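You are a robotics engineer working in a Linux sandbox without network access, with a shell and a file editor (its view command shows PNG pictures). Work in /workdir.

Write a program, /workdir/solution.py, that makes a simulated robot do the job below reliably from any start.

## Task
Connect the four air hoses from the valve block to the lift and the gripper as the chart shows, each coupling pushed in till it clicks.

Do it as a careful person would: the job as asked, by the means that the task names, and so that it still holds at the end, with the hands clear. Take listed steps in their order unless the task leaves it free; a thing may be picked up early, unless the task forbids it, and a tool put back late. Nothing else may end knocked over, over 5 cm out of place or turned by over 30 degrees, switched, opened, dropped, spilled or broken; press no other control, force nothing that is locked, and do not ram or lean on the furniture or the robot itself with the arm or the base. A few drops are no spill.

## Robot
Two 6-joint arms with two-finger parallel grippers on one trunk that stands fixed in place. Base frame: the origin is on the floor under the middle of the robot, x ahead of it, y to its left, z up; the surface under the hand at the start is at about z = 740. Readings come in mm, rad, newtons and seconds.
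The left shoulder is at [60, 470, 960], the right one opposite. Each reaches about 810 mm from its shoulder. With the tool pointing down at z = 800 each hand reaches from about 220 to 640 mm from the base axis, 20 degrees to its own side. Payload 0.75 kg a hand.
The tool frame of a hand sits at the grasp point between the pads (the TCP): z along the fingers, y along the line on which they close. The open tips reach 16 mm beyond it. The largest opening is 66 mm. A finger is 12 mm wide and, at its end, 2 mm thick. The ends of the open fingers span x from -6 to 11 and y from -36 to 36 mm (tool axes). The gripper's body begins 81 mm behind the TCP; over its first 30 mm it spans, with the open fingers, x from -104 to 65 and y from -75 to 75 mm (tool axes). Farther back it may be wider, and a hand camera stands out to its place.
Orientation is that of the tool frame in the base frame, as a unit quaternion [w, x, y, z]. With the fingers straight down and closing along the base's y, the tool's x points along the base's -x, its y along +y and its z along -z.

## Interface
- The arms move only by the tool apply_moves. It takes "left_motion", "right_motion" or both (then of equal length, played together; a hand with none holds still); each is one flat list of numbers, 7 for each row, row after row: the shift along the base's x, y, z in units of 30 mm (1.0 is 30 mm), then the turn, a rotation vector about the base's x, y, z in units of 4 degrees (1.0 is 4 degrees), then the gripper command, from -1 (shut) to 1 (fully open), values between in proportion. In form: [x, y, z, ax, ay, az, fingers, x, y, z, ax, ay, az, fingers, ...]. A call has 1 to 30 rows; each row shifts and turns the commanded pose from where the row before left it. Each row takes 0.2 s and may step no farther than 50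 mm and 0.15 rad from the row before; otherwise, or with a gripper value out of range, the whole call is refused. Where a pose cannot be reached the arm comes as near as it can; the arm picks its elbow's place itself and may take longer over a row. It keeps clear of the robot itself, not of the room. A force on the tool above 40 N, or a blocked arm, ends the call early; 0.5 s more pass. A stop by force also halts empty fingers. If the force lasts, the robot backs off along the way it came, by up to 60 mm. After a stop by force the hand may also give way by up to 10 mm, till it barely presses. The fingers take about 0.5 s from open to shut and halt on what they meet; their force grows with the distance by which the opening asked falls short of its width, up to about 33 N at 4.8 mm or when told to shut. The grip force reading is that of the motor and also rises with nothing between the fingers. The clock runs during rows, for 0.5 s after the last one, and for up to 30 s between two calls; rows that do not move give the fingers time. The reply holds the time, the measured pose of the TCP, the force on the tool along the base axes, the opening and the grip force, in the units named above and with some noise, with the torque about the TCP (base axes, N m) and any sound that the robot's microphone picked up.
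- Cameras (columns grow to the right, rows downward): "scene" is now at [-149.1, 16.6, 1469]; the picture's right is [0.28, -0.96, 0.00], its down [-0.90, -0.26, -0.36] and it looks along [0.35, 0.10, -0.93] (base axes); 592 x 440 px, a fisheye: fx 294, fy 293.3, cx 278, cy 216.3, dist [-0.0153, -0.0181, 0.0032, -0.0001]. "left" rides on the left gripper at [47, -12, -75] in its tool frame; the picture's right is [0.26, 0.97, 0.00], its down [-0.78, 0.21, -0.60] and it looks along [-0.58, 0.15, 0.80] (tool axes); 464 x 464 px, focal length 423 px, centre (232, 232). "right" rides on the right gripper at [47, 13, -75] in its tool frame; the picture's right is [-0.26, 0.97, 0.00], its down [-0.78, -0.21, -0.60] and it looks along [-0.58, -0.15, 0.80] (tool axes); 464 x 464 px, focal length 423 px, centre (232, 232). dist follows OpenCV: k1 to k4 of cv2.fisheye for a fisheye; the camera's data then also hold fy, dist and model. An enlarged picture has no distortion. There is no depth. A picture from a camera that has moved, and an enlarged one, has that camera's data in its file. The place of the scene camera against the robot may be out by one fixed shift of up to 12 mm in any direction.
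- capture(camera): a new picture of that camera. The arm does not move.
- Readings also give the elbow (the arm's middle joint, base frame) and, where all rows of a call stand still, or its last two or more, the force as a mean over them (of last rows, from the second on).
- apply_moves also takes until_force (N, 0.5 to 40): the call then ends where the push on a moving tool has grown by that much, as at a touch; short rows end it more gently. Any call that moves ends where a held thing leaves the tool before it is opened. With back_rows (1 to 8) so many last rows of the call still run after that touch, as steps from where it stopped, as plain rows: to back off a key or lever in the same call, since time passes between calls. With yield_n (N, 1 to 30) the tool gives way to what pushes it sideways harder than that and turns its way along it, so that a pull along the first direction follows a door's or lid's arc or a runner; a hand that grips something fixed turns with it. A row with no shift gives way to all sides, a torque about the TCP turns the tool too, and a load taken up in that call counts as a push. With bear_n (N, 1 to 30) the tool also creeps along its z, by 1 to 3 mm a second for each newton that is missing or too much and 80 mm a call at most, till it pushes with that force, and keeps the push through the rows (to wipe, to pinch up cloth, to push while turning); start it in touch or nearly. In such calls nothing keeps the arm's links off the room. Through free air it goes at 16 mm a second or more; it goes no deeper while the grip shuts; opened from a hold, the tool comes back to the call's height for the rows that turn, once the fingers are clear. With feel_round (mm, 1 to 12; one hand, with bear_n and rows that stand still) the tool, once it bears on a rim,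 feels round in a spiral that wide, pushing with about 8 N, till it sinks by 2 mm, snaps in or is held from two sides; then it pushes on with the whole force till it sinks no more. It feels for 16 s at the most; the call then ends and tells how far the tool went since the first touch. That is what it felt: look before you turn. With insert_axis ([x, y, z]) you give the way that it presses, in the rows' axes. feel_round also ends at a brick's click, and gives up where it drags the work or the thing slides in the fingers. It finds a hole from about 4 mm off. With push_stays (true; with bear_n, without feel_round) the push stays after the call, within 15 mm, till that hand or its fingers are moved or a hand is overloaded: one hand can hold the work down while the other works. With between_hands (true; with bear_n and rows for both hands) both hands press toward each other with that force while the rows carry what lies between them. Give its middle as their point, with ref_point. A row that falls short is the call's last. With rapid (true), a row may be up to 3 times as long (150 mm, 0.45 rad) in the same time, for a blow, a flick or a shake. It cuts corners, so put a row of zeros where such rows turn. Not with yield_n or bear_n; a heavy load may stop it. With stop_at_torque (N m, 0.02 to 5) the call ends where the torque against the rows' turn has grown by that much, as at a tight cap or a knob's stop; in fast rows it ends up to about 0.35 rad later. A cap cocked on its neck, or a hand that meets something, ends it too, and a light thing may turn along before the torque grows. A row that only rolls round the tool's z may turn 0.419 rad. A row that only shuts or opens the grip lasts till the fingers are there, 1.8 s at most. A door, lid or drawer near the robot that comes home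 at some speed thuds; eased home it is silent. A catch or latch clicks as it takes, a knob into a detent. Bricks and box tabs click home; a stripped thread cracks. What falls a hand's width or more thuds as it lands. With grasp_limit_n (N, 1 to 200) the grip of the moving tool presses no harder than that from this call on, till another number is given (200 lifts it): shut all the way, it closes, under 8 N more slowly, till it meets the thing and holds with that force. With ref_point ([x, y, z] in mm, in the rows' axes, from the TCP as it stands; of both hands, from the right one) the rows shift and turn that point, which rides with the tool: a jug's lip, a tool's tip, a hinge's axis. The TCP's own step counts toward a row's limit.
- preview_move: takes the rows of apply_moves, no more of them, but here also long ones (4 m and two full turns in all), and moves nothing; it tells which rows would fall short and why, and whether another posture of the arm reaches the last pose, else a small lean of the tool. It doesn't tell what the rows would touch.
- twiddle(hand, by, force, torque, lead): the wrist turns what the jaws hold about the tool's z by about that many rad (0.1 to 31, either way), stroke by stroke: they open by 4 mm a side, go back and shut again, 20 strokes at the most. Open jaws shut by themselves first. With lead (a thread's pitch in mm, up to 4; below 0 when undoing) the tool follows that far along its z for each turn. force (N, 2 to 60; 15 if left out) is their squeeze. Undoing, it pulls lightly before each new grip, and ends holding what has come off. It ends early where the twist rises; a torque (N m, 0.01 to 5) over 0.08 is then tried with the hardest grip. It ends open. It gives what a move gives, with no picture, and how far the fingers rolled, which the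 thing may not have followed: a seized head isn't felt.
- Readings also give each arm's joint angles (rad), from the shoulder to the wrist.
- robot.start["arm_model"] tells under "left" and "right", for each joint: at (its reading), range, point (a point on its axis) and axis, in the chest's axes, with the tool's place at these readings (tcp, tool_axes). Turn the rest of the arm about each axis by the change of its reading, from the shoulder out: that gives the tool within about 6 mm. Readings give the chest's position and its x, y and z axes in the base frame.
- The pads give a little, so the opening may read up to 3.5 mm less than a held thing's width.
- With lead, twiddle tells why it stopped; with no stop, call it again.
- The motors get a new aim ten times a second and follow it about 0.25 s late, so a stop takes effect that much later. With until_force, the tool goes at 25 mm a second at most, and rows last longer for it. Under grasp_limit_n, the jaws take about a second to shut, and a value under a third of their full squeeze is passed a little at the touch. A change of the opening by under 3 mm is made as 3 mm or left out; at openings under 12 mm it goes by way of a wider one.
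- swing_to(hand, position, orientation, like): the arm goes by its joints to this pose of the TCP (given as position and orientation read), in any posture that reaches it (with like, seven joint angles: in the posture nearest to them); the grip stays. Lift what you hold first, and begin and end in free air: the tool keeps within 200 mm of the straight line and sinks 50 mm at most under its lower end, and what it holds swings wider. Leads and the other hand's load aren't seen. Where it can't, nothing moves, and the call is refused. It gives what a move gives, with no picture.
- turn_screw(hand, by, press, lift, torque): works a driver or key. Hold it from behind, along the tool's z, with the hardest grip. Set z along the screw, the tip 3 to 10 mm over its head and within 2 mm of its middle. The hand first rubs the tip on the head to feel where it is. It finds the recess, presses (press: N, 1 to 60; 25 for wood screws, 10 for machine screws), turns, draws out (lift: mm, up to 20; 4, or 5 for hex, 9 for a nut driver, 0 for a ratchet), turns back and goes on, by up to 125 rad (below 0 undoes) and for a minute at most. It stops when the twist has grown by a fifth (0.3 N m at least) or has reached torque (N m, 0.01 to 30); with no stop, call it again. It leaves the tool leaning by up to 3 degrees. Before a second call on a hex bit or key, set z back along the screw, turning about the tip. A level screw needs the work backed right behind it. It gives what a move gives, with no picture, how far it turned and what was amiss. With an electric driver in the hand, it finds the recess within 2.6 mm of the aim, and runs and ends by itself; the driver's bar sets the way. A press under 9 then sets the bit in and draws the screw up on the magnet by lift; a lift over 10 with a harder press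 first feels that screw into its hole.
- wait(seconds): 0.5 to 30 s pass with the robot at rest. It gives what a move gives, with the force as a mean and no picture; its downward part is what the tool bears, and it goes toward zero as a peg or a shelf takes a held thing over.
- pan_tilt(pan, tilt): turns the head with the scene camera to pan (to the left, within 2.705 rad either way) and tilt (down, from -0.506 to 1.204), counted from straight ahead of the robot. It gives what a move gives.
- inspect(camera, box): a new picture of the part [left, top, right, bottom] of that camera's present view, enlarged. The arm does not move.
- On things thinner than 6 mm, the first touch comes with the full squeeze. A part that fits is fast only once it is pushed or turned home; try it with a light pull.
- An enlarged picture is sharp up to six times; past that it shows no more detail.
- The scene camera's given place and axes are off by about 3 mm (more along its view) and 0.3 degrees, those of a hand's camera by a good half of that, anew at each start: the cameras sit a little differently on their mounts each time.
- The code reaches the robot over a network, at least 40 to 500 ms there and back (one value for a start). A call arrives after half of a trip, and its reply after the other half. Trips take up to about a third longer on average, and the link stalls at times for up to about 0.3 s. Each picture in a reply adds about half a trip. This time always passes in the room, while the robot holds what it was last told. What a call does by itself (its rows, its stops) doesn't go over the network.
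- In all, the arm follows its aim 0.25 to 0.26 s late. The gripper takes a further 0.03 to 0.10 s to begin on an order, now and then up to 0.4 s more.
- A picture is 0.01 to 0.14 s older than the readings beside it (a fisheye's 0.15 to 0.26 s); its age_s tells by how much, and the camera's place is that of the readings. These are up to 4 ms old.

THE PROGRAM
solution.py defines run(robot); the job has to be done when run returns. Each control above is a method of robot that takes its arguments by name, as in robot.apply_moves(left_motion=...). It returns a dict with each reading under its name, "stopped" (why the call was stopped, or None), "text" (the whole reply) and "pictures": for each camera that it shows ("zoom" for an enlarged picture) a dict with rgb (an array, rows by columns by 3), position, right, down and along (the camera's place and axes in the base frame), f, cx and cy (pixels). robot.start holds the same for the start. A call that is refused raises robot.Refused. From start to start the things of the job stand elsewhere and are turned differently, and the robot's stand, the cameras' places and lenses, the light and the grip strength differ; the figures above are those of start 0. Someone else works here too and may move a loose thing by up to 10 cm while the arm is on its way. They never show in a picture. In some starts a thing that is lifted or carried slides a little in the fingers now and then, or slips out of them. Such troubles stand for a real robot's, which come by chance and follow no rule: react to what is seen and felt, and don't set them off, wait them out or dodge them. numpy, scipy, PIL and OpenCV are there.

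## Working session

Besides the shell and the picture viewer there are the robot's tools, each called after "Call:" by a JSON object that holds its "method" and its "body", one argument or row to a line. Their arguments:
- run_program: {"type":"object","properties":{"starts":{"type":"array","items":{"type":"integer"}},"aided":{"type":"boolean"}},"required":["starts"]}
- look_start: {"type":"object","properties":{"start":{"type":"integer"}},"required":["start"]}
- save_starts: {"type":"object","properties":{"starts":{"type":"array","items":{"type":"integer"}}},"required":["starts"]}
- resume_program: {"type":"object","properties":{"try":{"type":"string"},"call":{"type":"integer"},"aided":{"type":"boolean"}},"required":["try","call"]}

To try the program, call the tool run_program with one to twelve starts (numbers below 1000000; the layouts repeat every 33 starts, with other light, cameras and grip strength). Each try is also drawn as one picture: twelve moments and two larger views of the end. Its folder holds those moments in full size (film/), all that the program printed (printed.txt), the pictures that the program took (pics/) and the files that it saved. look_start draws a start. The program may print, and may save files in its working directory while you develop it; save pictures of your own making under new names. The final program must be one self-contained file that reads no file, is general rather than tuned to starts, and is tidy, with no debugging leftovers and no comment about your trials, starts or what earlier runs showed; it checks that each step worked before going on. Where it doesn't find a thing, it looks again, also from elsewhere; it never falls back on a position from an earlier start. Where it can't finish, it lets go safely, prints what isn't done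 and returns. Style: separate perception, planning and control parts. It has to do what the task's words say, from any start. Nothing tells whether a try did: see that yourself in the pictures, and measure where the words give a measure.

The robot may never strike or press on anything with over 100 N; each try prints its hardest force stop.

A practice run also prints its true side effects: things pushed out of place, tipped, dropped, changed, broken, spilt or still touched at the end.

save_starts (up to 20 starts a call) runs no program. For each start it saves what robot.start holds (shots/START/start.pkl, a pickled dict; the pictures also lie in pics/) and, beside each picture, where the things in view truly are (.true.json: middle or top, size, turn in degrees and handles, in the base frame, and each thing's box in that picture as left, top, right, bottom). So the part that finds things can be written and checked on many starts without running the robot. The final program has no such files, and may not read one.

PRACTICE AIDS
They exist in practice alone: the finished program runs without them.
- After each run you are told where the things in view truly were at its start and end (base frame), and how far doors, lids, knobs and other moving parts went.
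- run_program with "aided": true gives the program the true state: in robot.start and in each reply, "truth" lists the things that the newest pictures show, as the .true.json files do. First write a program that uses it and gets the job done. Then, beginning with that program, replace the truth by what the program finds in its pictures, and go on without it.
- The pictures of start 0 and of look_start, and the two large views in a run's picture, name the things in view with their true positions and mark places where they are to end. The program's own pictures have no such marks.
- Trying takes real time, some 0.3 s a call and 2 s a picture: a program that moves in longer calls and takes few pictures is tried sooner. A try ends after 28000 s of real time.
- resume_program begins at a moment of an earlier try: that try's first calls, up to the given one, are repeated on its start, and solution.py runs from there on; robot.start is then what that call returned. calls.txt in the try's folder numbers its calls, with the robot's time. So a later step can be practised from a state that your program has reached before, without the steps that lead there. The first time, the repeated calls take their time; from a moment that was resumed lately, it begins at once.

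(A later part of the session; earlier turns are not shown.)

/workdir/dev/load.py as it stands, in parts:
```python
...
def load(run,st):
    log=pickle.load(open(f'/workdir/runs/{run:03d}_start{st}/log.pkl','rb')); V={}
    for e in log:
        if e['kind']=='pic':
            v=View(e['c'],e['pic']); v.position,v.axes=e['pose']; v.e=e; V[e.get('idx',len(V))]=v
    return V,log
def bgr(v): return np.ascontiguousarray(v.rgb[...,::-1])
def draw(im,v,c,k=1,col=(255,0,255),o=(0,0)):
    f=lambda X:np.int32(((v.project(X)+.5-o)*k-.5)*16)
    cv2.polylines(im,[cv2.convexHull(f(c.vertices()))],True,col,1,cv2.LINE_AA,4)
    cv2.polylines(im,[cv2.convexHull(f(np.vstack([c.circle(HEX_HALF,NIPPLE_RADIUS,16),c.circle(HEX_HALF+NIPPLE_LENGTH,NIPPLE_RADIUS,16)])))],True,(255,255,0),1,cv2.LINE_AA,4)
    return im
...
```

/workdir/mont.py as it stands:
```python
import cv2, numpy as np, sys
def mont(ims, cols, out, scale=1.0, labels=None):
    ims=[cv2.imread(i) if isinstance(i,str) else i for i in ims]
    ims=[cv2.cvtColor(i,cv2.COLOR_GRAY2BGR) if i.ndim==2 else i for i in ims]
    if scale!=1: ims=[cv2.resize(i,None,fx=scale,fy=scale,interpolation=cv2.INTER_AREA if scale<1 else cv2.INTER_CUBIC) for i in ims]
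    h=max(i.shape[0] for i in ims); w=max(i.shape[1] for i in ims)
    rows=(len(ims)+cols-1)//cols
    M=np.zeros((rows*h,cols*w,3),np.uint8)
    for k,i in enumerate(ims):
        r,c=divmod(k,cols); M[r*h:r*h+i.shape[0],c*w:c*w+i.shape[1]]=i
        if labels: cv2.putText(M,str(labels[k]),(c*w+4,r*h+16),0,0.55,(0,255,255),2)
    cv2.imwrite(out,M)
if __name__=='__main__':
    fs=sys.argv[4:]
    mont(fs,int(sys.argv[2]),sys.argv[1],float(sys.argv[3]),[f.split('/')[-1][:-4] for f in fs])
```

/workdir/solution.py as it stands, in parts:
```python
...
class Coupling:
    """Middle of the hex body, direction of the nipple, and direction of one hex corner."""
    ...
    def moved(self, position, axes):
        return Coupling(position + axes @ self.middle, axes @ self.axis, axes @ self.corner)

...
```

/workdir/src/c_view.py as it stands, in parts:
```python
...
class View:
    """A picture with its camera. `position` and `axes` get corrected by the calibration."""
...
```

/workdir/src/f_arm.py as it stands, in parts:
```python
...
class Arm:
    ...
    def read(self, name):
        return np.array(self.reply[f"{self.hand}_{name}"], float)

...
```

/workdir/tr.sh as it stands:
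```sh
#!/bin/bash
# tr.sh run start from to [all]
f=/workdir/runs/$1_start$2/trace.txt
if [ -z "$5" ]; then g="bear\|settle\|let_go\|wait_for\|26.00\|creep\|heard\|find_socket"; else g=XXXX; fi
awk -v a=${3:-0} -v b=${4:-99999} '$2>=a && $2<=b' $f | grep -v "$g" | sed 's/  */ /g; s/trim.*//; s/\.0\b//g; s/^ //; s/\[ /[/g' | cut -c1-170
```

```bash
cd /workdir; cat src/d_hoses.py
```

```text
# ======================================================================================
# Perception: colours and couplings
# ======================================================================================

def chroma(view):
    """White-balanced colour of each pixel as a complex number (its angle is the hue), and brightness."""
    if "chroma" not in view.cache:
        rgb = cv2.GaussianBlur(view.rgb.astype(np.float32), (0, 0), 0.6)
        top = rgb.max(axis=2)
        grey = rgb[(np.ptp(rgb, axis=2) < 0.27 * top) & (top > 70) & (top < 250)]
        if len(grey) > 2000:
            cast = np.median(grey / grey.mean(axis=1, keepdims=True), axis=0)
            rgb = rgb / cast.astype(np.float32)
        red, green, blue = np.moveaxis(rgb, 2, 0)
        view.cache["chroma"] = red - (green + blue) / 2 + 0.866j * (green - blue), rgb.max(axis=2)
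    return view.cache["chroma"]


def strength(view, colour):
    """How much of a hose's colour each pixel has."""
    if colour not in view.cache:
        turned = chroma(view)[0] * np.exp(-1j * HUES[colour] * DEG)
        width = HUE_WIDTHS[colour] * DEG
        view.cache[colour] = np.float32(np.abs(turned) * np.clip(3 - 2 * np.abs(np.angle(turned)) / width, 0, 1))
    return view.cache[colour]


def colour_mask(view, colour):
    if ("mask", colour) not in view.cache:
        amount = strength(view, colour)
        peak = cv2.dilate(amount, np.ones((5, 5), np.uint8))
        view.cache["mask", colour] = np.uint8((amount > 0.27 * chroma(view)[1] + 4) & (amount > 0.45 * peak))
    return view.cache["mask", colour]


def outline(view, coupling, spacing=1.5):
    """Points on the hex body's outline (as blends of its vertices) and their outward normals."""
    pixels = view.project(coupling.vertices())
    ring = cv2.convexHull(np.float32(pixels), returnPoints=False).ravel()
    blends, normals = [], []
    for i, j in zip(ring, np.roll(ring, -1)):
        side = pixels[j] - pixels[i]
        count = min(int(norm(side) / max(spacing * view.scale(coupling.middle), 2)), 30)
        normal = unit([side[1], -side[0]])
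        for t in (np.arange(count) + 0.5) / max(count, 1):
            blends.append(np.eye(12)[i] * (1 - t) + np.eye(12)[j] * t)
            normals.append(normal * np.sign(normal @ (pixels[i] - pixels.mean(axis=0))))
    return np.reshape(blends, (-1, 12)), np.reshape(normals, (-1, 2))


def find_outline(view, colour, coupling, reach):
    """Where the colour ends near each outline point: (blends, normals, pixels) of those found."""
    blends, normals = outline(view, coupling)
    pixels = view.project(blends @ coupling.vertices())
    span = max(reach * view.scale(coupling.middle), 1.5) + 2.5
    steps = np.arange(-span, span, 0.5)
    across = pixels[:, None] + steps[:, None] * normals[:, None]
    profile = sample(strength(view, colour), across)
    purity = np.minimum(profile / (sample(chroma(view)[1], across) + 10), 0.4)
    merit = (purity[:, :-8] - 1.5 * purity[:, 8:]) * (1 - 0.4 * np.abs(steps[4:-4]) / span)
    rows, best = np.arange(len(pixels)), merit.argmax(axis=1)
    drop = np.maximum(-np.gradient(profile, axis=1), 0) * (np.abs(np.arange(len(steps)) - best[:, None] - 4) <= 6)
    weight = np.maximum(drop - 0.3 * drop.max(axis=1, keepdims=True), 0) + 1e-9
    edges = pixels + (weight @ steps / weight.sum(axis=1))[:, None] * normals
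    good = (merit[rows, best] > 0.1) & view.inside(edges, 3)
    return blends[good], normals[good], edges[good]


def fit_coupling(views, colour, coupling, prior=None, reaches=(4, 2.5, 1.5, 0.8)):
    """Fits the hex body to its outline in the views; `prior` gives further residuals of a pose."""
    prior = prior or near_to(coupling, 10.0, 0.5)
    for reach in reaches:
        found = [(view, *find_outline(view, colour, coupling, reach)) for view in views]

        def misses(candidate):
            corners = candidate.vertices()
            return np.concatenate([np.sum((view.project(blends @ corners) - edges) * normals, axis=1)
                                   for view, blends, normals, edges in found])

        soft = np.concatenate([np.full(len(edges), max(0.25 * reach * view.scale(coupling.middle), 0.5))
                               for view, _, _, edges in found])
        for _ in range(5):
            weights = 0.8 / np.sqrt(1 + (misses(coupling) / soft) ** 2)
            trials = [coupling] + [coupling.nudged(step) for step in np.eye(6) * 1e-3]
            r = np.array([np.r_[misses(trial) * weights, prior(trial)] for trial in trials])
            slope = (r[1:] - r[0]) / 1e-3
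            damping = np.diag([0.01] * 3 + [10.0] * 3)
            coupling = coupling.nudged(-np.linalg.solve(slope @ slope.T + damping, slope @ r[0]))
    return coupling


def near_to(expected, shift, tilt):
    """A prior for `fit_coupling`: within about `shift` mm and `tilt` rad of this pose."""
    return lambda c: np.r_[(c.middle - expected.middle) / shift, (c.axis - expected.axis) / tilt]


def support(view, colour, coupling, reach=0.8):
    """The share of the coupling's outline that the picture bears out."""
    return len(find_outline(view, colour, coupling, reach)[0]) / max(len(outline(view, coupling)[0]), 1)


def agreement(view, colour, coupling):
    """Like `support`, but each outline point counts only as far as it is right to a pixel."""
    blends, normals, edges = find_outline(view, colour, coupling, 0.3)
    misses = np.sum((view.project(blends @ coupling.vertices()) - edges) * normals, axis=1)
    return np.sum(1 / (1 + misses ** 2)) / max(len(outline(view, coupling)[0]), 1)


def coverage(view, colour, points):
    pixels = view.project(points)
    return sample(np.float32(colour_mask(view, colour)), pixels) * view.inside(pixels)


def thick_patches(view, colour, scale):
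    """Middles of the patches of a colour that are about as big as a coupling, the likeliest first."""
    depth = cv2.distanceTransform(colour_mask(view, colour), cv2.DIST_L2, 5) / scale
    count, labels, stats, middles = cv2.connectedComponentsWithStats(np.uint8(depth > 3.6))
    areas = stats[:, cv2.CC_STAT_AREA] / scale ** 2
    fitting = [i for i in range(1, count) if 12 < areas[i] < 520 and depth[labels == i].max() < 11]
    return [middles[i] for i in sorted(fitting, key=lambda i: abs(np.log(areas[i] / 150)))]


def thin_strands(view, colour, scale):
    """Pixels of each long, thin patch of a colour, the longest first."""
    mask = colour_mask(view, colour)
    depth = cv2.distanceTransform(mask, cv2.DIST_L2, 5) / scale
    count, labels, stats, _ = cv2.connectedComponentsWithStats(mask)
    fitting = [i for i in range(1, count) if stats[i, 2:4].max() > 25 * scale and np.mean(depth[labels == i]) < 2.2]
    return sorted((np.argwhere(labels == i)[:, ::-1] for i in fitting), key=len, reverse=True)


def best_axis(views, colour, middle):
    """The direction in which a hex body, with a hose behind it and none in front, best fills the masks."""
    height = np.linspace(-1, 1, 400)
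    angle = np.arange(400) * np.pi * (3 - np.sqrt(5))
    axes = np.c_[np.sqrt(1 - height[:, None] ** 2) * np.c_[np.cos(angle), np.sin(angle)], height]
    probes = np.array([(s, w, 1) for s in (-12, -8, 8, 12) for w in (-4.5, 0, 4.5)]
                      + [(s, w, -1) for s in (-12, -6, 0, 6, 12) for w in (-9, 9)]
                      + [(s, 0, -0.5 * np.sign(s)) for s in (-30, -27, -24, 24, 27, 30)])
    score = 0
    for view in views:
        sideways = unit(np.cross(axes, middle - view.position))
        points = middle + probes[:, :1] * axes[:, None] + probes[:, 1:2] * sideways[:, None]
        score = score + coverage(view, colour, points) @ probes[:, 2]
    return axes[np.argmax(score)]


def hose_behind(views, colour, coupling):
    """Above zero if the hose joins the coupling at its tail, below zero if at the supposed nipple."""
    def joins(sign):
        stubs = np.array([coupling.circle(sign * distance, 1.5, 4) for distance in (23, 25, 27, 30)])
        return np.mean([coverage(view, colour, stubs).max(axis=1) for view in views])
    return joins(-1) - joins(1)


def find_couplings(views, colour, near):
    """Every coupling of this colour that shows in at least two of the views."""
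    patches = [(view, view.rays(pixel)) for view in views for pixel in thick_patches(view, colour, view.scale(near))[:5]]
    found = []
    for (first, a), (second, b) in itertools.combinations(patches, 2):
        if first is second or a @ b > np.cos(8 * DEG):
            continue
        s, t = np.linalg.lstsq(np.c_[a, -b], second.position - first.position, rcond=None)[0]
        ends = np.array([first.position + s * a, second.position + t * b])
        middle = ends.mean(axis=0)
        if norm(ends[0] - ends[1]) > 9 or norm(middle - near) > 170 or any(norm(c.middle - middle) < 11 for c in found):
            continue
        guess = Coupling(middle, best_axis(views, colour, middle))
        fits = [fit_coupling(views, colour, guess.nudged(np.r_[0, 0, 0, guess.axis * roll])) for roll in (0, 30 * DEG)]
        coupling = max(fits, key=lambda c: sum(support(view, colour, c, 0.3) for view in views))
        if sorted(support(view, colour, coupling, 2.0) for view in views)[-2] > 0.55:
            sign = 1 if hose_behind(views, colour, coupling) >= 0 else -1
            found.append(Coupling(coupling.middle, sign * coupling.axis, coupling.corner))
    return found


def search_spots(views, colour, bench, chart):
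    """Places where the hands' cameras should look for a hose's couplings, the likeliest first."""
    patches, strands = [], []
    for view in views:
        scale = view.scale(view.on_level(view.size / 2, bench))
        card = np.float32(view.project([chart.point(*at) for at in ((-210, 0), (210, 0), (210, 300), (-210, 300))]))

        def on_bench(pixel):
            x, y, _ = view.on_level(pixel, bench)
            return 150 < x < 720 and abs(y) < 680 and cv2.pointPolygonTest(card, tuple(map(float, pixel)), False) < 0

        patches += [view.on_level(p, bench + HEX_RADIUS) for p in thick_patches(view, colour, scale) if on_bench(p)]
        strands += [view.on_level(s, bench) for s in thin_strands(view, colour, scale) if on_bench(s.mean(axis=0))]
    strands = sorted(strands, key=len, reverse=True)[:3]
    patches.sort(key=lambda patch: not any(norm(strand - patch).min() < 40 for strand in strands))
    ends = [strand[pick(strand[:, 0])] for pick in (np.argmin, np.argmax) for strand in strands]
    anywhere = [np.array([x, y, bench]) for x in (240, 450) for y in (500, 300, 100, -100, -300, -500)]
    spots = []
    for spot in patches[:4] + ends + anywhere:
        if all(norm(spot - earlier) > 40 for earlier in spots):
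            spots.append(spot)
    return spots


def clutter(views, points):
    """A cost for the share of these points at which all views show a hose."""
    return 30 * max(np.min([coverage(view, colour, points) for view in views], axis=0).mean() for colour in HUES)


def fit_held(view, colour, held, tool):
    """The pose, in the tool's frame, of the coupling between the fingers; or None."""
    def fit(tilt, roll, freedom, reaches):
        guess = held.nudged(np.r_[0, 0, 0, roll * held.axis + [0, tilt, 0]] * DEG)
        loosely = near_to(guess, 3.0, freedom)

        def prior(coupling):
            c = coupling.seen_from(*tool)
            return np.r_[loosely(c), c.middle[1] / 1.5, c.axis[1] / 0.01]

        coupling = fit_coupling([view], colour, guess.moved(*tool), prior, reaches)
        return agreement(view, colour, coupling) - 0.005 * abs(tilt), coupling.seen_from(*tool)

    rough = [(tilt, roll, 0.03, (8, 4, 2, 1, 0.5)) for tilt in (0, 12, -12) for roll in (0, 20, -20)]
    fine = [(tilt, 0, 0.15, (1, 0.5, 0.3, 0.3)) for tilt in (4, -4)]
    for trials in (rough, fine):
        score, held = max((fit(*trial) for trial in trials), key=lambda result: result[0])
    return held if score > 0.25 else None


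def find_socket(view, expected):
    """The middle of a socket's mouth, from the place and size of its bright ring; or None."""
    image = np.log(view.whiteness() + 8)
    angles = np.linspace(0, 2 * np.pi, 32, endpoint=False)
    circle = np.c_[np.cos(angles), np.sin(angles), np.zeros(32)]
    ray = unit(expected - view.position)
    sideways = unit(np.cross(ray, UP))
    frame = np.array([sideways, np.cross(ray, sideways), ray])
    best = expected
    for across, count, along in ((5.0, 51, [0]), (0.4, 9, np.arange(-5, 5.1, 1)), (0.1, 5, np.arange(-1, 1.1, 0.25))):
        spread = np.linspace(-across, across, count)
        middles = best + np.array(list(itertools.product(spread, spread, along))) @ frame
        inner, ring, outer = (sample(image, view.project(middles[:, None] + radius * circle))
                              for radius in (RING_RADIUS - 0.7, RING_RADIUS, RING_RADIUS + 0.7))
        score = np.tanh(2 * (ring - inner)).mean(axis=1) + np.tanh(2 * (ring - outer)).mean(axis=1)
        best = middles[score.argmax()]
    return best if score.max() > 0.5 else None


# ======================================================================================
# Perception: the chart
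# ======================================================================================

def find_chart(view, bench):
    """The chart and the colours of its rows from the top down, found by its four bars; or None."""
    bars = []
    for colour in HUES:
        count, labels, stats, _ = cv2.connectedComponentsWithStats(colour_mask(view, colour))
        for i in 1 + np.argsort(-stats[1:, cv2.CC_STAT_AREA])[:6]:
            pixels = np.argwhere(labels == i)[:, ::-1].astype(float)
            if len(pixels) < 150:
                break
            spread, axes = np.linalg.eigh(np.cov(pixels.T))
            width, length = np.sqrt(12 * np.abs(spread))
            if 9 * width < length < 26 * width and len(pixels) > 0.88 * width * length:
                ends = pixels.mean(axis=0) + np.outer([-0.5, 0.5], length * axes[:, 1])
                bars.append((colour, sorted(ends, key=lambda end: -heading_of(view.rays(end)))))
                break
    if len(bars) < len(HUES):
        return None
    bars.sort(key=lambda bar: -view.rays(bar[1])[:, 2].sum())
    seen = np.array([ends for _, ends in bars])

    def misses(x):
        return (view.project(Chart([x[0], x[1], bench], x[2]).bar_ends()) - seen).ravel()

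    fit = least_squares(misses, [*view.on_level(seen[-1].mean(axis=0), bench + 20)[:2], 0], loss="soft_l1")
    chart = Chart([*fit.x[:2], bench], fit.x[2])
    if np.median(np.abs(fit.fun)) > 4 * view.scale(chart.foot):
        return None
    return chart, [colour for colour, _ in bars]


def last_word(view, corners, words):
    """The last of so many words in a field, as a normalised pattern; zeros if there is no writing."""
    size = np.int32(5 * norm(corners[[1, 3]] - corners[0]))
    grey = np.float32(view.flattened(view.project(corners), *size.tolist())).mean(axis=2)
    paper, darkest = np.percentile(grey, [70, 1])
    ink = np.clip((paper - grey) / max(paper - darkest, 25), 0, 1)
    labels, _ = ndimage.label(ink > 0.45)
    letters = [i + 1 for i, (rows, _) in enumerate(ndimage.find_objects(labels))
               if 0.22 * size[1] < rows.stop - rows.start < size[1]]
    rows, columns = (np.unique(index) for index in np.nonzero(np.isin(labels, letters)))
    if len(columns) < 5:
        return np.zeros(64 * 24)
    first = columns[np.diff(columns).argmax() + 1] if words > 1 else columns[0]
    word = cv2.resize(ink[rows[0]:rows[-1] + 1, first:columns[-1] + 1], (64, 24), interpolation=cv2.INTER_AREA)
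    word = cv2.GaussianBlur(word, (0, 0), 1.0).ravel()
    return unit(word - word.mean())


def read_chart(view, chart, colours, blocks, block_views):
    """For each colour its two ports, by comparing the chart's writing with the blocks' labels; or None."""
    wiring = {colour: [] for colour in colours}
    for column, kinds, words in ((Chart.NUMBER, ["valve"], 1), (Chart.GOAL, ["lift", "gripper"], 2)):
        ports = [(kind, i) for kind in kinds for i in range(len(blocks[kind].sockets()))]
        labels = np.array([last_word(block_views[kind], blocks[kind].labels()[i], 1) for kind, i in ports])
        likeness = np.array([last_word(view, field, words) for field in chart.fields(column)]) @ labels.T
        rows, chosen = linear_sum_assignment(-likeness)
        if np.sum((likeness[rows, chosen] > 0.7) & (likeness.argmax(axis=1) == chosen)) < len(rows) - 1:
            return None
        for colour, i in zip(colours, chosen):
            wiring[colour].append(ports[i])
    return wiring
```

```bash
cd /workdir; cat dev/load.py dev/rec.py show.py dev/plan_test.py; ls runs; ls runs/021_start0 runs/021_start17; nproc; free -g
```

```text
import glob,pickle,sys
sys.path.insert(0,'/workdir')
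from mont import mont
exec(''.join(open(f).read() for f in sorted(glob.glob('/workdir/src/*.py'))))
np.set_printoptions(precision=2, suppress=True, linewidth=200)
S0=pickle.load(open('/workdir/shots/0/start.pkl','rb'))
kin={h:Kinematics(S0['arm_model'][h],np.array([0,0,960.])) for h in HANDS}
def load(run,st):
    log=pickle.load(open(f'/workdir/runs/{run:03d}_start{st}/log.pkl','rb')); V={}
    for e in log:
        if e['kind']=='pic':
            v=View(e['c'],e['pic']); v.position,v.axes=e['pose']; v.e=e; V[e.get('idx',len(V))]=v
    return V,log
def bgr(v): return np.ascontiguousarray(v.rgb[...,::-1])
def draw(im,v,c,k=1,col=(255,0,255),o=(0,0)):
    f=lambda X:np.int32(((v.project(X)+.5-o)*k-.5)*16)
    cv2.polylines(im,[cv2.convexHull(f(c.vertices()))],True,col,1,cv2.LINE_AA,4)
    cv2.polylines(im,[cv2.convexHull(f(np.vstack([c.circle(HEX_HALF,NIPPLE_RADIUS,16),c.circle(HEX_HALF+NIPPLE_LENGTH,NIPPLE_RADIUS,16)])))],True,(255,255,0),1,cv2.LINE_AA,4)
    return im
def crop(v,c,size=300,mm=75,others=()):
    u=v.project(c.middle+3*c.axis); r=mm/2*v.scale(c.middle); o=u-r; k=size/2/r
    im=cv2.warpAffine(bgr(v),np.array([[k,0,(.5-o[0])*k-.5],[0,k,(.5-o[1])*k-.5]]),(size,size),flags=cv2.INTER_CUBIC); draw(im,v,c,k,o=o)
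    for x in others: draw(im,v,x,k,(0,255,0),o)
    return im
def truec(t):
    h=(t['yaw']+90)*DEG; a=-turn_z(h)[:,0]
    return Coupling(np.array(t['centre'])-3.5*a,a)
def quat(q): return Rotation.from_quat(np.roll(q,-1)).as_matrix()
def commands(log):
    cmd={}
    for e in log:
        if e['kind']=='swing_to': cmd[e['kw']['hand']]=(np.array(e['kw']['position']),quat(e['kw']['orientation']))
        if e['kind']=='apply_moves':
            for h in HANDS:
                if h+'_motion' in e['kw']:
                    Q=[]
                    for r in np.reshape(e['kw'][h+'_motion'],(-1,7)):
                        cmd[h]=(cmd[h][0]+30*r[:3],turn(r[3:6]*4*DEG)@cmd[h][1]); Q.append(kin[h].solve(*cmd[h],-9))
                    yield e,h,Q
"""Development only: records the calls of a try."""
import pickle, time, numpy as np
np.set_printoptions(precision=2, suppress=True, linewidth=200)
class Enough(BaseException): pass
class Rec:
    def __init__(s,robot,limit=1200,wall=1800):
        s.r=robot; s.start=robot.start; s.Refused=robot.Refused; s.log=[]; s.last=robot.start; s.tag=''; s.n=0; s.npic=0
        s.limit=robot.start['time_s']+limit; s.t0=time.time(); s.wall=wall
    def __getattr__(s,name):
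        def call(**kw):
            if s.last['time_s']>s.limit or time.time()-s.t0>s.wall or s.n>1200: raise Enough()
            r=getattr(s.r,name)(**kw); s.n+=1
            if name in('capture','inspect'):
                c=kw['camera']; s.npic+=1; p=r['pictures'][c if name=='capture' else 'zoom']
                s.log.append(dict(kind='pic',n=s.n,c=c,tag=s.tag,box=kw.get('box'),pic={k:v for k,v in p.items() if k!='rgb'},truth=r.get('truth'),r={k:v for k,v in s.last.items() if k not in('pictures','truth','text')}))
            else:
                if 'time_s' in r: s.last=r
                s.log.append(dict(kind=name,n=s.n,kw=kw,tag=s.tag,r={k:v for k,v in r.items() if k not in('pictures',)}))
                extra=[l for l in r['text'].split('\n') if not l.startswith(('time_s','left_','right_','chest','head','stops so far','left joints','right joints'))]
                if extra: s.say('   !',*extra)
            return r
        return call
    def save(s): pickle.dump(s.log,open('log.pkl','wb'))
import sys,glob,pickle
from mont import *
d=sys.argv[1]; cols=int(sys.argv[2]); size=int(sys.argv[3]); sel=eval(sys.argv[4])
log=[e for e in pickle.load(open(glob.glob(f'runs/{d}*/log.pkl')[0],'rb')) if e['kind']=='pic']
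sel=[i for i in sel if i<len(log)]
mont([cv2.resize(log[i]['pic']['rgb'][...,::-1],(size,size),interpolation=cv2.INTER_AREA if size<464 else cv2.INTER_CUBIC) for i in sel],cols,'tmp/a.png',1,[f"{i} {log[i]['c']} {log[i]['tag']}" for i in sel]); print(len(log))
exec(open('dev/load.py').read())
import time
S=pickle.load(open('/workdir/shots/0/start.pkl','rb'))
class R: start=S
job=Job(R); pl=job.planner
wiring=dict(yellow=[('valve',0),('lift',1)],green=[('valve',1),('lift',0)],blue=[('valve',2),('gripper',1)],red=[('valve',3),('gripper',0)])
def setup(x,y):
    job.calibration.blocks={'valve':Block('valve',[x,y,780.3],0),'lift':Block('lift',[x-146,y+125,780.3],0),'gripper':Block('gripper',[x-147,y-95,780.3],0)}
    job.chart=Chart([x+90,y,740],0); job.plugged=set(); job.wiring=wiring; job.update_room()
if __name__=='__main__':
  for x,y in [(460,10),(410,-150),(410,65),(500,-150),(570,-50),(570,65),(420,-50)]:
    setup(x,y); print(x,y)
    for c in (['blue','green'] if y<0 else ['green','blue'])+(['red','yellow'] if y<0 else ['yellow','red']):
        job.colour=c; t=time.time()
        print('  ',c,end=' ')
        for H in IDEAL_HOLDS:
            plan=pl.pairing({h:[H] for h in HANDS},job.open_sockets())
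            print(' | ',*[f"{h[0]}>{p[0][0]}{p[1]} {cost:.1f} {hd/DEG if hd is not None else 0:.0f}" for cost,h,p,hd in plan],end='')
        print(' %.1fs'%(time.time()-t)); job.plugged|=set(wiring[c]); job.update_room()
002_start1
004_start0
005_start0
006_start0
007_start0
008_start0
008_start17
008_start18
008_start7
009_start0
009_start17
009_start18
009_start7
010_start0
011_start0
012_start0
013_start0
014_start0
014_start1
015_start0
016_start0
017_start0
018_start0
019_start0
020_start0
021_start0
021_start17
runs/021_start0:
cal.pkl
calls.txt
film
film.png
log.pkl
pics
printed.txt
solution.py
trace.txt

runs/021_start17:
cal.pkl
calls.txt
film
film.png
log.pkl
pics
printed.txt
solution.py
trace.txt
2
               total        used        free      shared  buff/cache   available
Mem:               3           0           3           0           0           3
Swap:              0           0           0
```

```bash
cd /workdir; python3 - <<'E'
import re
s=open('dev/load.py').read()
s=s.replace("""            v=View(e['c'],e['pic']); v.position,v.axes=e['pose']; v.e=e; V[e.get('idx',len(V))]=v
    return V,log""","""            V.e[len(V.e)]=e
    return V,log
class Lazy:
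    def __init__(s,d): s.d=d; s.e={}; s.c={}
    def __len__(s): return len(s.e)
    def __getitem__(s,i):
        if i not in s.c:
            e=s.e[i]; p=dict(e['pic'])
            if 'rgb' not in p: p['rgb']=np.ascontiguousarray(cv2.imread(f"{s.d}/pics/{e['n']+e.get('n0',0)+1:03d}_{'zoom' if e.get('box') else e['c']}.png")[...,::-1])
            v=View(e['c'],p); v.position,v.axes=e['pose']; v.e=e; s.c[i]=v
        return s.c[i]""").replace("'rb')); V={}","'rb')); V=Lazy(f'/workdir/runs/{run:03d}_start{st}')")
open('dev/load.py','w').write(s)
open('show.py','w').write('''exec(open('/workdir/dev/load.py').read())
run,st,cols,size=map(int,sys.argv[1:5]); V,log=load(run,st); sel=[i for i in eval(sys.argv[5]) if i<len(V)]
mont([cv2.resize(bgr(V[i]),(size,size),interpolation=cv2.INTER_AREA if size<464 else cv2.INTER_CUBIC) for i in sel],cols,'tmp/a.png',1,[f"{i} {V.e[i]['c']} {V.e[i]['tag']}" for i in sel]); print(len(V))
''')
E
ls runs/021_start0/pics | head -20; cat mont.py; ./tr.sh 021 0 0 9999 all | sed -n 1,140p
```

```text
000_left.json
000_left.png
000_right.json
000_right.png
000_scene.json
000_scene.png
007_scene.json
007_scene.png
008_zoom.json
008_zoom.png
009_zoom.json
009_zoom.png
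010_zoom.json
010_zoom.png
011_zoom.json
011_zoom.png
012_zoom.json
012_zoom.png
015_left.json
015_left.png
import cv2, numpy as np, sys
def mont(ims, cols, out, scale=1.0, labels=None):
    ims=[cv2.imread(i) if isinstance(i,str) else i for i in ims]
    ims=[cv2.cvtColor(i,cv2.COLOR_GRAY2BGR) if i.ndim==2 else i for i in ims]
    if scale!=1: ims=[cv2.resize(i,None,fx=scale,fy=scale,interpolation=cv2.INTER_AREA if scale<1 else cv2.INTER_CUBIC) for i in ims]
    h=max(i.shape[0] for i in ims); w=max(i.shape[1] for i in ims)
    rows=(len(ims)+cols-1)//cols
    M=np.zeros((rows*h,cols*w,3),np.uint8)
    for k,i in enumerate(ims):
        r,c=divmod(k,cols); M[r*h:r*h+i.shape[0],c*w:c*w+i.shape[1]]=i
        if labels: cv2.putText(M,str(labels[k]),(c*w+4,r*h+16),0,0.55,(0,255,255),2)
    cv2.imwrite(out,M)
if __name__=='__main__':
    fs=sys.argv[4:]
    mont(fs,int(sys.argv[2]),sys.argv[1],float(sys.argv[3]),[f.split('/')[-1][:-4] for f in fs])
11 9.2 p6 calibrate left
22 38.6 p11 calibrate right
33 67.4 p16 connect green
33 67.4 p16 pick_up 
41 77.5 p22 look_for right [261. -267.5 748.1] 240 -> ((V20 V21) (C[259.9 -269. 746.6][-0.98 0.14 -0.1 ] C[266.9 -218. 748. ][-0.99 0.15 0.01])) 
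41 77.5 p22 take G(r in[0.1 -0.01 -0.99] t35 f1 o32 c3.7) C[259.9 -269. 746.6][-0.98 0.14 -0.1 ] (V20 V21)
47 92.1 p23 settle 3 miss[0.1 -0.1 -0. ] 
48 94.6 p23 creep right 7 -> None miss[0.4 -0.3 1.3]
49 96 p23 grip right 0 -> 12.60 miss[0.5 0.2 1.3]
50 100.3 p23 take_other_end right
56 121.6 p26 wait_for_rest [330. -70. 956.1] -> None 
60 133.3 p28 look_for left [330. -70. 956.1] 200 -> ((V26 V27) (C[331. -65.6 964. ][-0.03 -0.01 -1. ])) 
60 133.3 p28 take G(l in[0. -1. 0.01] t35 f1 o32 c4.2) C[331. -65.6 964. ][-0.03 -0.01 -1. ] (V26 V27)
64 143.6 p29 settle 1 miss[0.5 0.1 -0.8] 
65 146 p29 creep left 7 -> None miss[0.6 0. -0.2]
66 147.5 p29 grip left 0 -> 11.00 miss[1.3 -0.7 -0.6]
68 149.2 p30 check_hold left -> C[3. -0.1 12.6][0.81 -0. 0.59] tilt36.2 along3.2 tip[25.6 -0.2 29.2]
69 149.2 p31 check_hold right -> C[2.5 0.1 12.7][0.85 0. 0.52] tilt31.5 along3.4 tip[26.4 0.2 27.4]
69 149.2 p31 plug right (lift 0) 1.49
73 163.8 p31 settle 1 miss[-0.3 1. -0.4] 
74 163.8 p32 check_hold right -> C[1.9 0.2 13.5][0.86 0. 0.5 ] tilt30.1 along3.5 tip[26.2 0.2 27.6]
75 163.8 p33 find_socket V32 [344.5 157.3 797.4] -> [343.7 156. 798.5] [-0.8 -1.3 1.1]
76 167.2 p33 settle 1 miss[-0.6 0.2 0.3] 
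77 169.3 p33 creep right 5 -> None miss[1.5 0. 2.1]
78 170.7 p33 bear 4 d[1. 0.6 -3.8] rot[0.1 -0.3 -0. ] F[-3. -2. 5.] gap11 clk0 T[339, 161, 819] 2
79 172.2 p33 bear 8 d[0.9 1.2 -6.6] rot[-0.1 -0.1 -0.1] F[-2. -1. 8.] gap11 clk0 T[339, 161, 816] 2
80 173.8 p33 bear 11 d[0.9 0.8 -10.1] rot[-0.3 -0.1 -0.1] F[-1. -0. 10.] gap11 clk0 T[339, 161, 813] 2
81 175.3 p33 bear 14 d[1.1 1.1 -11. ] rot[-0.1 -0.3 0. ] F[-2. -1. 14.] gap11 clk0 T[339, 161, 812] 2
82 176.7 p33 bear 16 d[1.2 1. -11.3] rot[-0. -0.3 -0.2] F[-0. 2. 15.] gap11 clk0 T[339, 161, 812] 2
83 178.2 p33 bear 18 d[1.2 1.1 -11.4] rot[0.3 -0.3 -0.2] F[-1. -1. 18.] gap11 clk0 T[339, 161, 812] 3
84 179.7 p33 bear 20 d[1.2 0.8 -11.4] rot[0. -0.5 -0.1] F[0. 5. 17.] gap11 clk0 T[339, 161, 812] 2
85 181.2 p33 bear 20 d[1.3 1.3 -12. ] rot[-0.9 -0.8 -0.5] F[-2. -1. 20.] gap11 clk0 T[339, 161, 811] 4
86 182.7 p33 bear 20 d[0.9 0.7 -12.2] rot[-0.1 -1.2 -0.5] F[0. 7. 16.] gap11 clk0 T[339, 161, 811] 2
87 184.1 p33 ! heard: snap
87 184.1 p33 bear 20 d[1.3 0.2 -15.6] rot[-0.1 -0.3 -0.4] F[-1. 2. 17.] gap10.8 clk1 T[339, 161, 808] 2
88 185.6 p33 bear 0 d[0.7 0.5 -15.2] rot[-0.6 -0.1 0.1] F[-1. -5. -1.] gap10.8 clk1 T[339, 161, 808] 3
89 187.1 p33 bear -6 d[0.5 0.4 -14.9] rot[-0.3 0.1 -0.1] F[6. 9. -12.] gap10.8 clk1 T[339, 161, 808] 3
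90 188.5 p33 bear 0 d[0.7 0.4 -15. ] rot[-0.3 -0.2 -0.1] F[1. 2. -5.] gap10.8 clk1 T[339, 161, 808] 3
90 188.5 p33 push_home ('lift', 0) True
90 188.5 p33 let_go right
91 190 p33 grip right 26.00 -> 25.80 miss[-1.2 -0.2 -0.9]
95 202.3 p34 check_hold left -> C[2.1 -0.2 13.9][0.76 -0. 0.65] tilt40.4 along3.2 tip[23.4 -0.2 32. ]
95 202.3 p34 plug left (valve 1) -0.36
98 213.8 p34 settle 1 miss[0.9 -0.7 0.8] 
99 213.8 p35 check_hold left -> C[3.1 -0.4 13.2][0.78 -0. 0.63] tilt38.9 along2.9 tip[24.8 -0.5 30.8]
100 213.8 p36 find_socket V35 [488. 29.3 797.4] -> [488.4 27.8 798.6] [0.4 -1.5 1.2]
104 223.9 p36 settle 4 miss[0. 0.8 -0.5] 
105 226 p36 creep left 5 -> None miss[0.6 0.7 2.6]
106 227.5 p36 bear 4 d[1.1 0.6 -2.4] rot[-0.2 -0. 0.6] F[-2. 3. 4.] gap11 clk1 T[483, 36, 820] 2
107 228.9 p36 bear 8 d[1.2 0.7 -2.4] rot[0. 0. 0.5] F[-4. 4. 10.] gap11 clk1 T[483, 36, 820] 2
108 230.4 p36 bear 0 d[1.2 -0.1 -2.9] rot[0. -0. -0.2] F[2. -3. -2.] gap11 clk1 T[483, 35, 820] 2
108 230.4 p36 push_home ('valve', 1) False
110 235 p36 settle 1 miss[-0.2 0.1 -0.4] 
111 235 p37 check_hold left -> C[3. -0.4 12.8][0.79 -0. 0.61] tilt37.5 along3.1 tip[25.2 -0.5 29.9]
112 235 p38 find_socket V37 [488.4 27.8 798.6] -> [488.4 27.6 798.7] [0. -0.1 0.1]
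117 247.4 p38 settle 5 miss[0.3 1.2 -1.7] 
118 249.5 p38 creep left 5 -> None miss[1.4 -0.1 3.1]
119 251 p38 bear 4 d[1.8 -0.1 -2. ] rot[-0.1 0. 0.2] F[-2. 2. 6.] gap10.8 clk1 T[484, 35, 820] 5
120 252.5 p38 bear 8 d[1.9 -0.2 -1.9] rot[-0.1 -0.1 0.1] F[-0. -0. 8.] gap10.8 clk1 T[484, 35, 820] 5
121 254 p38 bear 0 d[1.9 -0.3 -2. ] rot[-0.1 -0.1 -0. ] F[3. -4. -2.] gap10.8 clk1 T[484, 35, 820] 5
121 254 p38 push_home ('valve', 1) False
123 258.6 p38 settle 1 miss[-0.5 1. -1.8] 
124 258.6 p39 check_hold left -> C[3.6 -0.7 11.9][0.8 0. 0.59] tilt36.5 along3.1 tip[26.1 -0.7 28.6]
125 258.6 p40 find_socket V39 [488.4 27.6 798.7] -> [488.5 27.4 798.5] [0.1 -0.3 -0.2]
130 271 p40 settle 5 miss[1.2 -0.6 0.1] 
131 273.1 p40 creep left 5 -> None miss[1.3 -1.1 2.6]
132 274.6 p40 bear 4 d[2.3 -0.4 -3.3] rot[-0.2 0.1 0.2] F[1. 1. 3.] gap10.8 clk1 T[487, 34, 819] 8
133 276 p40 bear 8 d[2.3 -0.2 -3.8] rot[-0.3 0. 0.1] F[2. 0. 6.] gap10.8 clk1 T[487, 34, 818] 8
134 277.5 p40 bear 11 d[2.5 -0.2 -5.3] rot[-0.2 0.1 -0.1] F[1. 1. 9.] gap10.8 clk1 T[487, 34, 816] 8
135 279 p40 bear 14 d[2. -0.1 -7.4] rot[-0.2 0.3 -0. ] F[-1. 2. 14.] gap10.8 clk1 T[487, 34, 814] 8
136 280.4 p40 bear 16 d[2.1 -0.2 -7.6] rot[-0.1 0.1 0. ] F[-3. 5. 17.] gap10.8 clk1 T[487, 34, 814] 8
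137 281.9 p40 bear 18 d[2.2 -0.1 -7.7] rot[-0.1 0.1 0. ] F[-5. 6. 20.] gap10.8 clk1 T[487, 34, 814] 8
138 283.5 p40 bear 20 d[2.2 -0.2 -7.7] rot[-0.1 0.2 -0.1] F[-1. 4. 21.] gap10.8 clk1 T[487, 34, 814] 8
139 284.9 p40 bear 20 d[2.2 -0.1 -7.7] rot[-1. 0.6 -0.2] F[-2. 2. 18.] gap10.8 clk1 T[487, 34, 814] 9
140 286.4 p40 bear 20 d[2.1 -0.4 -7.9] rot[0.1 -0.1 -0.3] F[-8. 7. 24.] gap11 clk1 T[487, 34, 814] 9
141 287.9 p40 bear 20 d[2.8 -0.9 -8. ] rot[0. 0.6 -0.1] F[-6. 6. 24.] gap11 clk1 T[487, 34, 814] 9
142 289.4 p40 bear 20 d[3.2 -0.4 -8. ] rot[-0.6 0.7 0.2] F[-4. 6. 22.] gap11 clk1 T[487, 34, 814] 8
143 290.8 p40 bear 23 d[3.1 -0.2 -8.2] rot[-0.2 -0.4 -0.2] F[-4. 6. 26.] gap10.8 clk1 T[487, 34, 814] 9
144 292.3 p40 bear 23 d[2.8 0.1 -8.2] rot[-0.8 0.5 -0.1] F[-4. 5. 23.] gap10.8 clk1 T[487, 34, 814] 9
145 293.8 p40 bear 23 d[2.6 -0.7 -8.6] rot[0.1 -0.1 -0. ] F[-8. 7. 27.] gap11 clk1 T[487, 34, 814] 10
146 295.2 p40 bear 23 d[3. -0.6 -8.4] rot[-0. 0.5 0.1] F[-3. 4. 26.] gap11 clk1 T[487, 34, 814] 9
147 296.7 p40 bear 23 d[3.2 -0.2 -8.3] rot[-0.8 0.9 -0.2] F[1. 1. 21.] gap10.8 clk1 T[487, 34, 814] 8
148 298.3 p40 bear 0 d[2.6 -0.4 -8.7] rot[0.1 -0.4 -0.2] F[2. -1. 0.] gap10.8 clk1 T[487, 34, 814] 8
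148 298.3 p40 push_home ('valve', 1) False
151 305.6 p40 settle 2 miss[0.2 0.7 -0.6] 
152 305.6 p41 check_hold left -> C[3.4 -0.6 11.5][0.85 -0. 0.52] tilt31.3 along3.3 tip[27.3 -0.8 26.1]
153 305.6 p42 find_socket V41 [488.5 27.4 798.5] -> [488.5 27.5 798.5] [0. 0.1 0. ]
158 317.9 p42 settle 5 miss[0.1 0.8 0.3] 
159 320 p42 creep left 5 -> None miss[0.8 -1.3 3.2]
160 321.4 p42 bear 4 d[1.2 -1.6 -1.6] rot[-0.3 -0.3 -0. ] F[-2. 3. 5.] gap10.8 clk1 T[482, 34, 820] 1
161 322.9 p42 bear 8 d[1.2 -1.5 -1.6] rot[-0.1 -0.2 -0.2] F[-1. 2. 10.] gap10.8 clk1 T[482, 34, 820] 1
162 324.4 p42 bear 0 d[0.9 -1.4 -1.9] rot[0.1 -0.1 -0.1] F[0. -0. 0.] gap10.8 clk1 T[482, 34, 820] 1
162 324.4 p42 push_home ('valve', 1) False
165 331.2 p42 settle 2 miss[-0.2 -1.3 -1.1] 
166 331.2 p43 check_hold left -> C[3.5 -0.7 10.9][0.86 -0. 0.5 ] tilt30.2 along3.5 tip[27.7 -0.8 24.9]
167 331.2 p44 find_socket V43 [488.5 27.5 798.5] -> [488.3 27.6 798.7] [-0.2 0.1 0.1]
171 341.3 p44 settle 4 miss[-0.8 0.3 -0.3] 
172 343.3 p44 creep left 5 -> None miss[-0.7 -2. 1.6]
173 344.8 p44 bear 4 d[-0.6 -1.6 -3.9] rot[-0.2 -0. 0.1] F[-0. 2. 4.] gap10.8 clk1 T[484, 35, 818] 0
174 346.3 p44 bear 8 d[-0.4 -1.6 -5.7] rot[-0.1 0.2 -0. ] F[-1. 3. 8.] gap10.8 clk1 T[484, 35, 816] 0
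175 347.8 p44 bear 11 d[-0.3 -1.7 -8.8] rot[-0.1 0.5 0.2] F[0. 3. 10.] gap10.8 clk1 T[484, 35, 813] 0
176 349.2 p44 bear 14 d[-0.2 -1.5 -9.6] rot[-0.1 0.5 0.1] F[-1. 3. 14.] gap10.8 clk1 T[484, 35, 812] 0
177 350.7 p44 bear 16 d[-0.1 -1.8 -10.4] rot[-0.1 0.2 -0.2] F[-2. 3. 18.] gap10.8 clk1 T[484, 35, 811] 0
178 352.2 p44 ! heard: snap
178 352.2 p44 bear 18 d[-0.4 -1.4 -14.5] rot[-0. 0.5 -0.2] F[1. 1. 16.] gap10.8 clk2 T[484, 35, 807] 0
179 353.6 p44 bear 0 d[-0.8 -1.7 -14.4] rot[-0.3 0.2 0. ] F[7. -8. -6.] gap11 clk2 T[484, 35, 808] 0
180 355.1 p44 bear -6 d[-1. -1.6 -14.2] rot[0.1 -0.1 -0.2] F[9. -11. -13.] gap11 clk2 T[484, 35, 808] 1
181 356.6 p44 bear 0 d[-1. -1.4 -14. ] rot[-0.3 -0.1 -0.1] F[6. -6. -6.] gap11 clk2 T[484, 35, 808] 1
181 356.6 p44 push_home ('valve', 1) True
181 356.6 p44 let_go left
182 358.1 p44 grip left 26.00 -> 26.00 miss[0. 2.3 -0.8]
185 370.6 p44 connect blue
185 370.6 p44 pick_up 
193 381.4 p50 look_for left [391.7 217.6 748.1] 240 -> ((V48 V49) (C[383.8 268.9 746. ][-0.99 -0.12 -0.08] C[391.5 217.8 746.5][-0.99 -0.15 -0.06])) 
193 381.4 p50 take G(l in[0.06 0.01 -1. ] t35 f1 o32 c4.4) C[391.5 217.8 746.5][-0.99 -0.15 -0.06] (V48 V49)
198 394.2 p51 settle 2 miss[0.3 0.1 -0.7] 
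199 396.7 p51 creep left 7 -> None miss[1.6 -0.7 2.1]
200 398.1 p51 grip left 0 -> 12.40 miss[1.5 -0.8 2.1]
201 402.4 p51 take_other_end left
207 423.3 p54 wait_for_rest [330. 70. 956.1] -> None 
211 435.4 p56 look_for right [330. 70. 956.1] 200 -> ((V54 V55) (C[336.2 73.3 962.6][-0.01 0.03 -1. ])) 
211 435.4 p56 take G(r in[-0. 1. 0.03] t35 f1 o32 c4.2) C[336.2 73.3 962.6][-0.01 0.03 -1. ] (V54 V55)
217 450.2 p57 settle 3 miss[0.1 0.8 -0.5] 
218 452.7 p57 creep right 7 -> None miss[1.1 -0.2 -0. ]
219 454.1 p57 grip right 0 -> 12.40 miss[0.9 1.3 0.4]
221 455.8 p58 check_hold left -> C[3.8 -0.6 14.3][0.85 -0. 0.52] tilt31.6 along1.5 tip[27.6 -0.7 29. ]
222 455.8 p59 check_hold right -> C[3.1 0.8 12.2][0.82 0.01 0.57] tilt34.5 along3.3 tip[26.2 0.9 28. ]
222 455.8 p59 plug right (valve 2) 1.25
225 467.9 p59 settle 1 miss[-0.9 0.5 0.3] 
226 467.9 p60 check_hold right -> C[3.1 0.2 12.2][0.82 0.01 0.57] tilt34.8 along3.3 tip[26.1 0.3 28.2]
227 467.9 p61 find_socket V60 [487.6 -20.7 797.4] -> [487.4 -21.2 799.1] [-0.2 -0.5 1.6]
231 478 p61 settle 4 miss[-0.8 -0.6 0.1] 
232 480.1 p61 creep right 5 -> None miss[-0.3 -0.4 1.9]
233 481.6 p61 bear 4 d[-0. -0. -3.5] rot[0.2 0.1 -0.1] F[-1. 1. 4.] gap12.4 clk2 T[483, -17, 819] 3
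234 483.1 p61 bear 8 d[0.3 0.3 -5.7] rot[-0.2 -0. -0.3] F[-1. 2. 6.] gap12.4 clk2 T[483, -16, 817] 3
235 484.6 p61 bear 11 d[0.4 0.5 -8.9] rot[-0.2 0.1 -0. ] F[-2. 0. 9.] gap12.4 clk2 T[484, -16, 814] 3
236 486.1 p61 bear 14 d[1. 0.7 -10.5] rot[-0.1 -0.1 -0. ] F[-5. -4. 16.] gap12.4 clk2 T[484, -16, 812] 3
237 487.5 p61 bear 16 d[1. 0.6 -11. ] rot[-0.1 -0.1 -0. ] F[-6. -4. 19.] gap12.4 clk2 T[484, -16, 812] 3
238 489 p61 bear 18 d[1. 0.5 -11.2] rot[-0. -0.2 -0. ] F[-5. -4. 20.] gap12.4 clk2 T[484, -16, 812] 3
239 490.5 p61 bear 20 d[1. 0.6 -11.4] rot[0. -0.2 -0.1] F[-3. -2. 20.] gap12.4 clk2 T[484, -16, 812] 3
```

```bash
cd /workdir; grep -l feel_round runs/*/solution.py; cat > tmp/t1.py <<'E'
exec(open('/workdir/dev/load.py').read())
V,log=load(21,0)
ims=[]
for i in (35,43):
    v=V[i]; e=V.e[i+1]; h=v.camera
    c=Coupling(*e['held'][h]).moved(*e['tool'][h])
    ims+= [bgr(v),draw(bgr(v),v,c),draw(bgr(V[i+1]),V[i+1],c)]
mont(ims,3,'tmp/a.png')
E
python3 tmp/t1.py
```

```text
[ WARN:0@0.517] global loadsave.cpp:275 findDecoder imread_('/workdir/runs/021_start0/pics/101_zoom.png'): can't open/read file: check file path/integrity
Traceback (most recent call last):
  File "/workdir/tmp/t1.py", line 5, in <module>
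    v=V[i]; e=V.e[i+1]; h=v.camera
      ~^^^
  File "<string>", line 20, in __getitem__
TypeError: 'NoneType' object is not subscriptable
```

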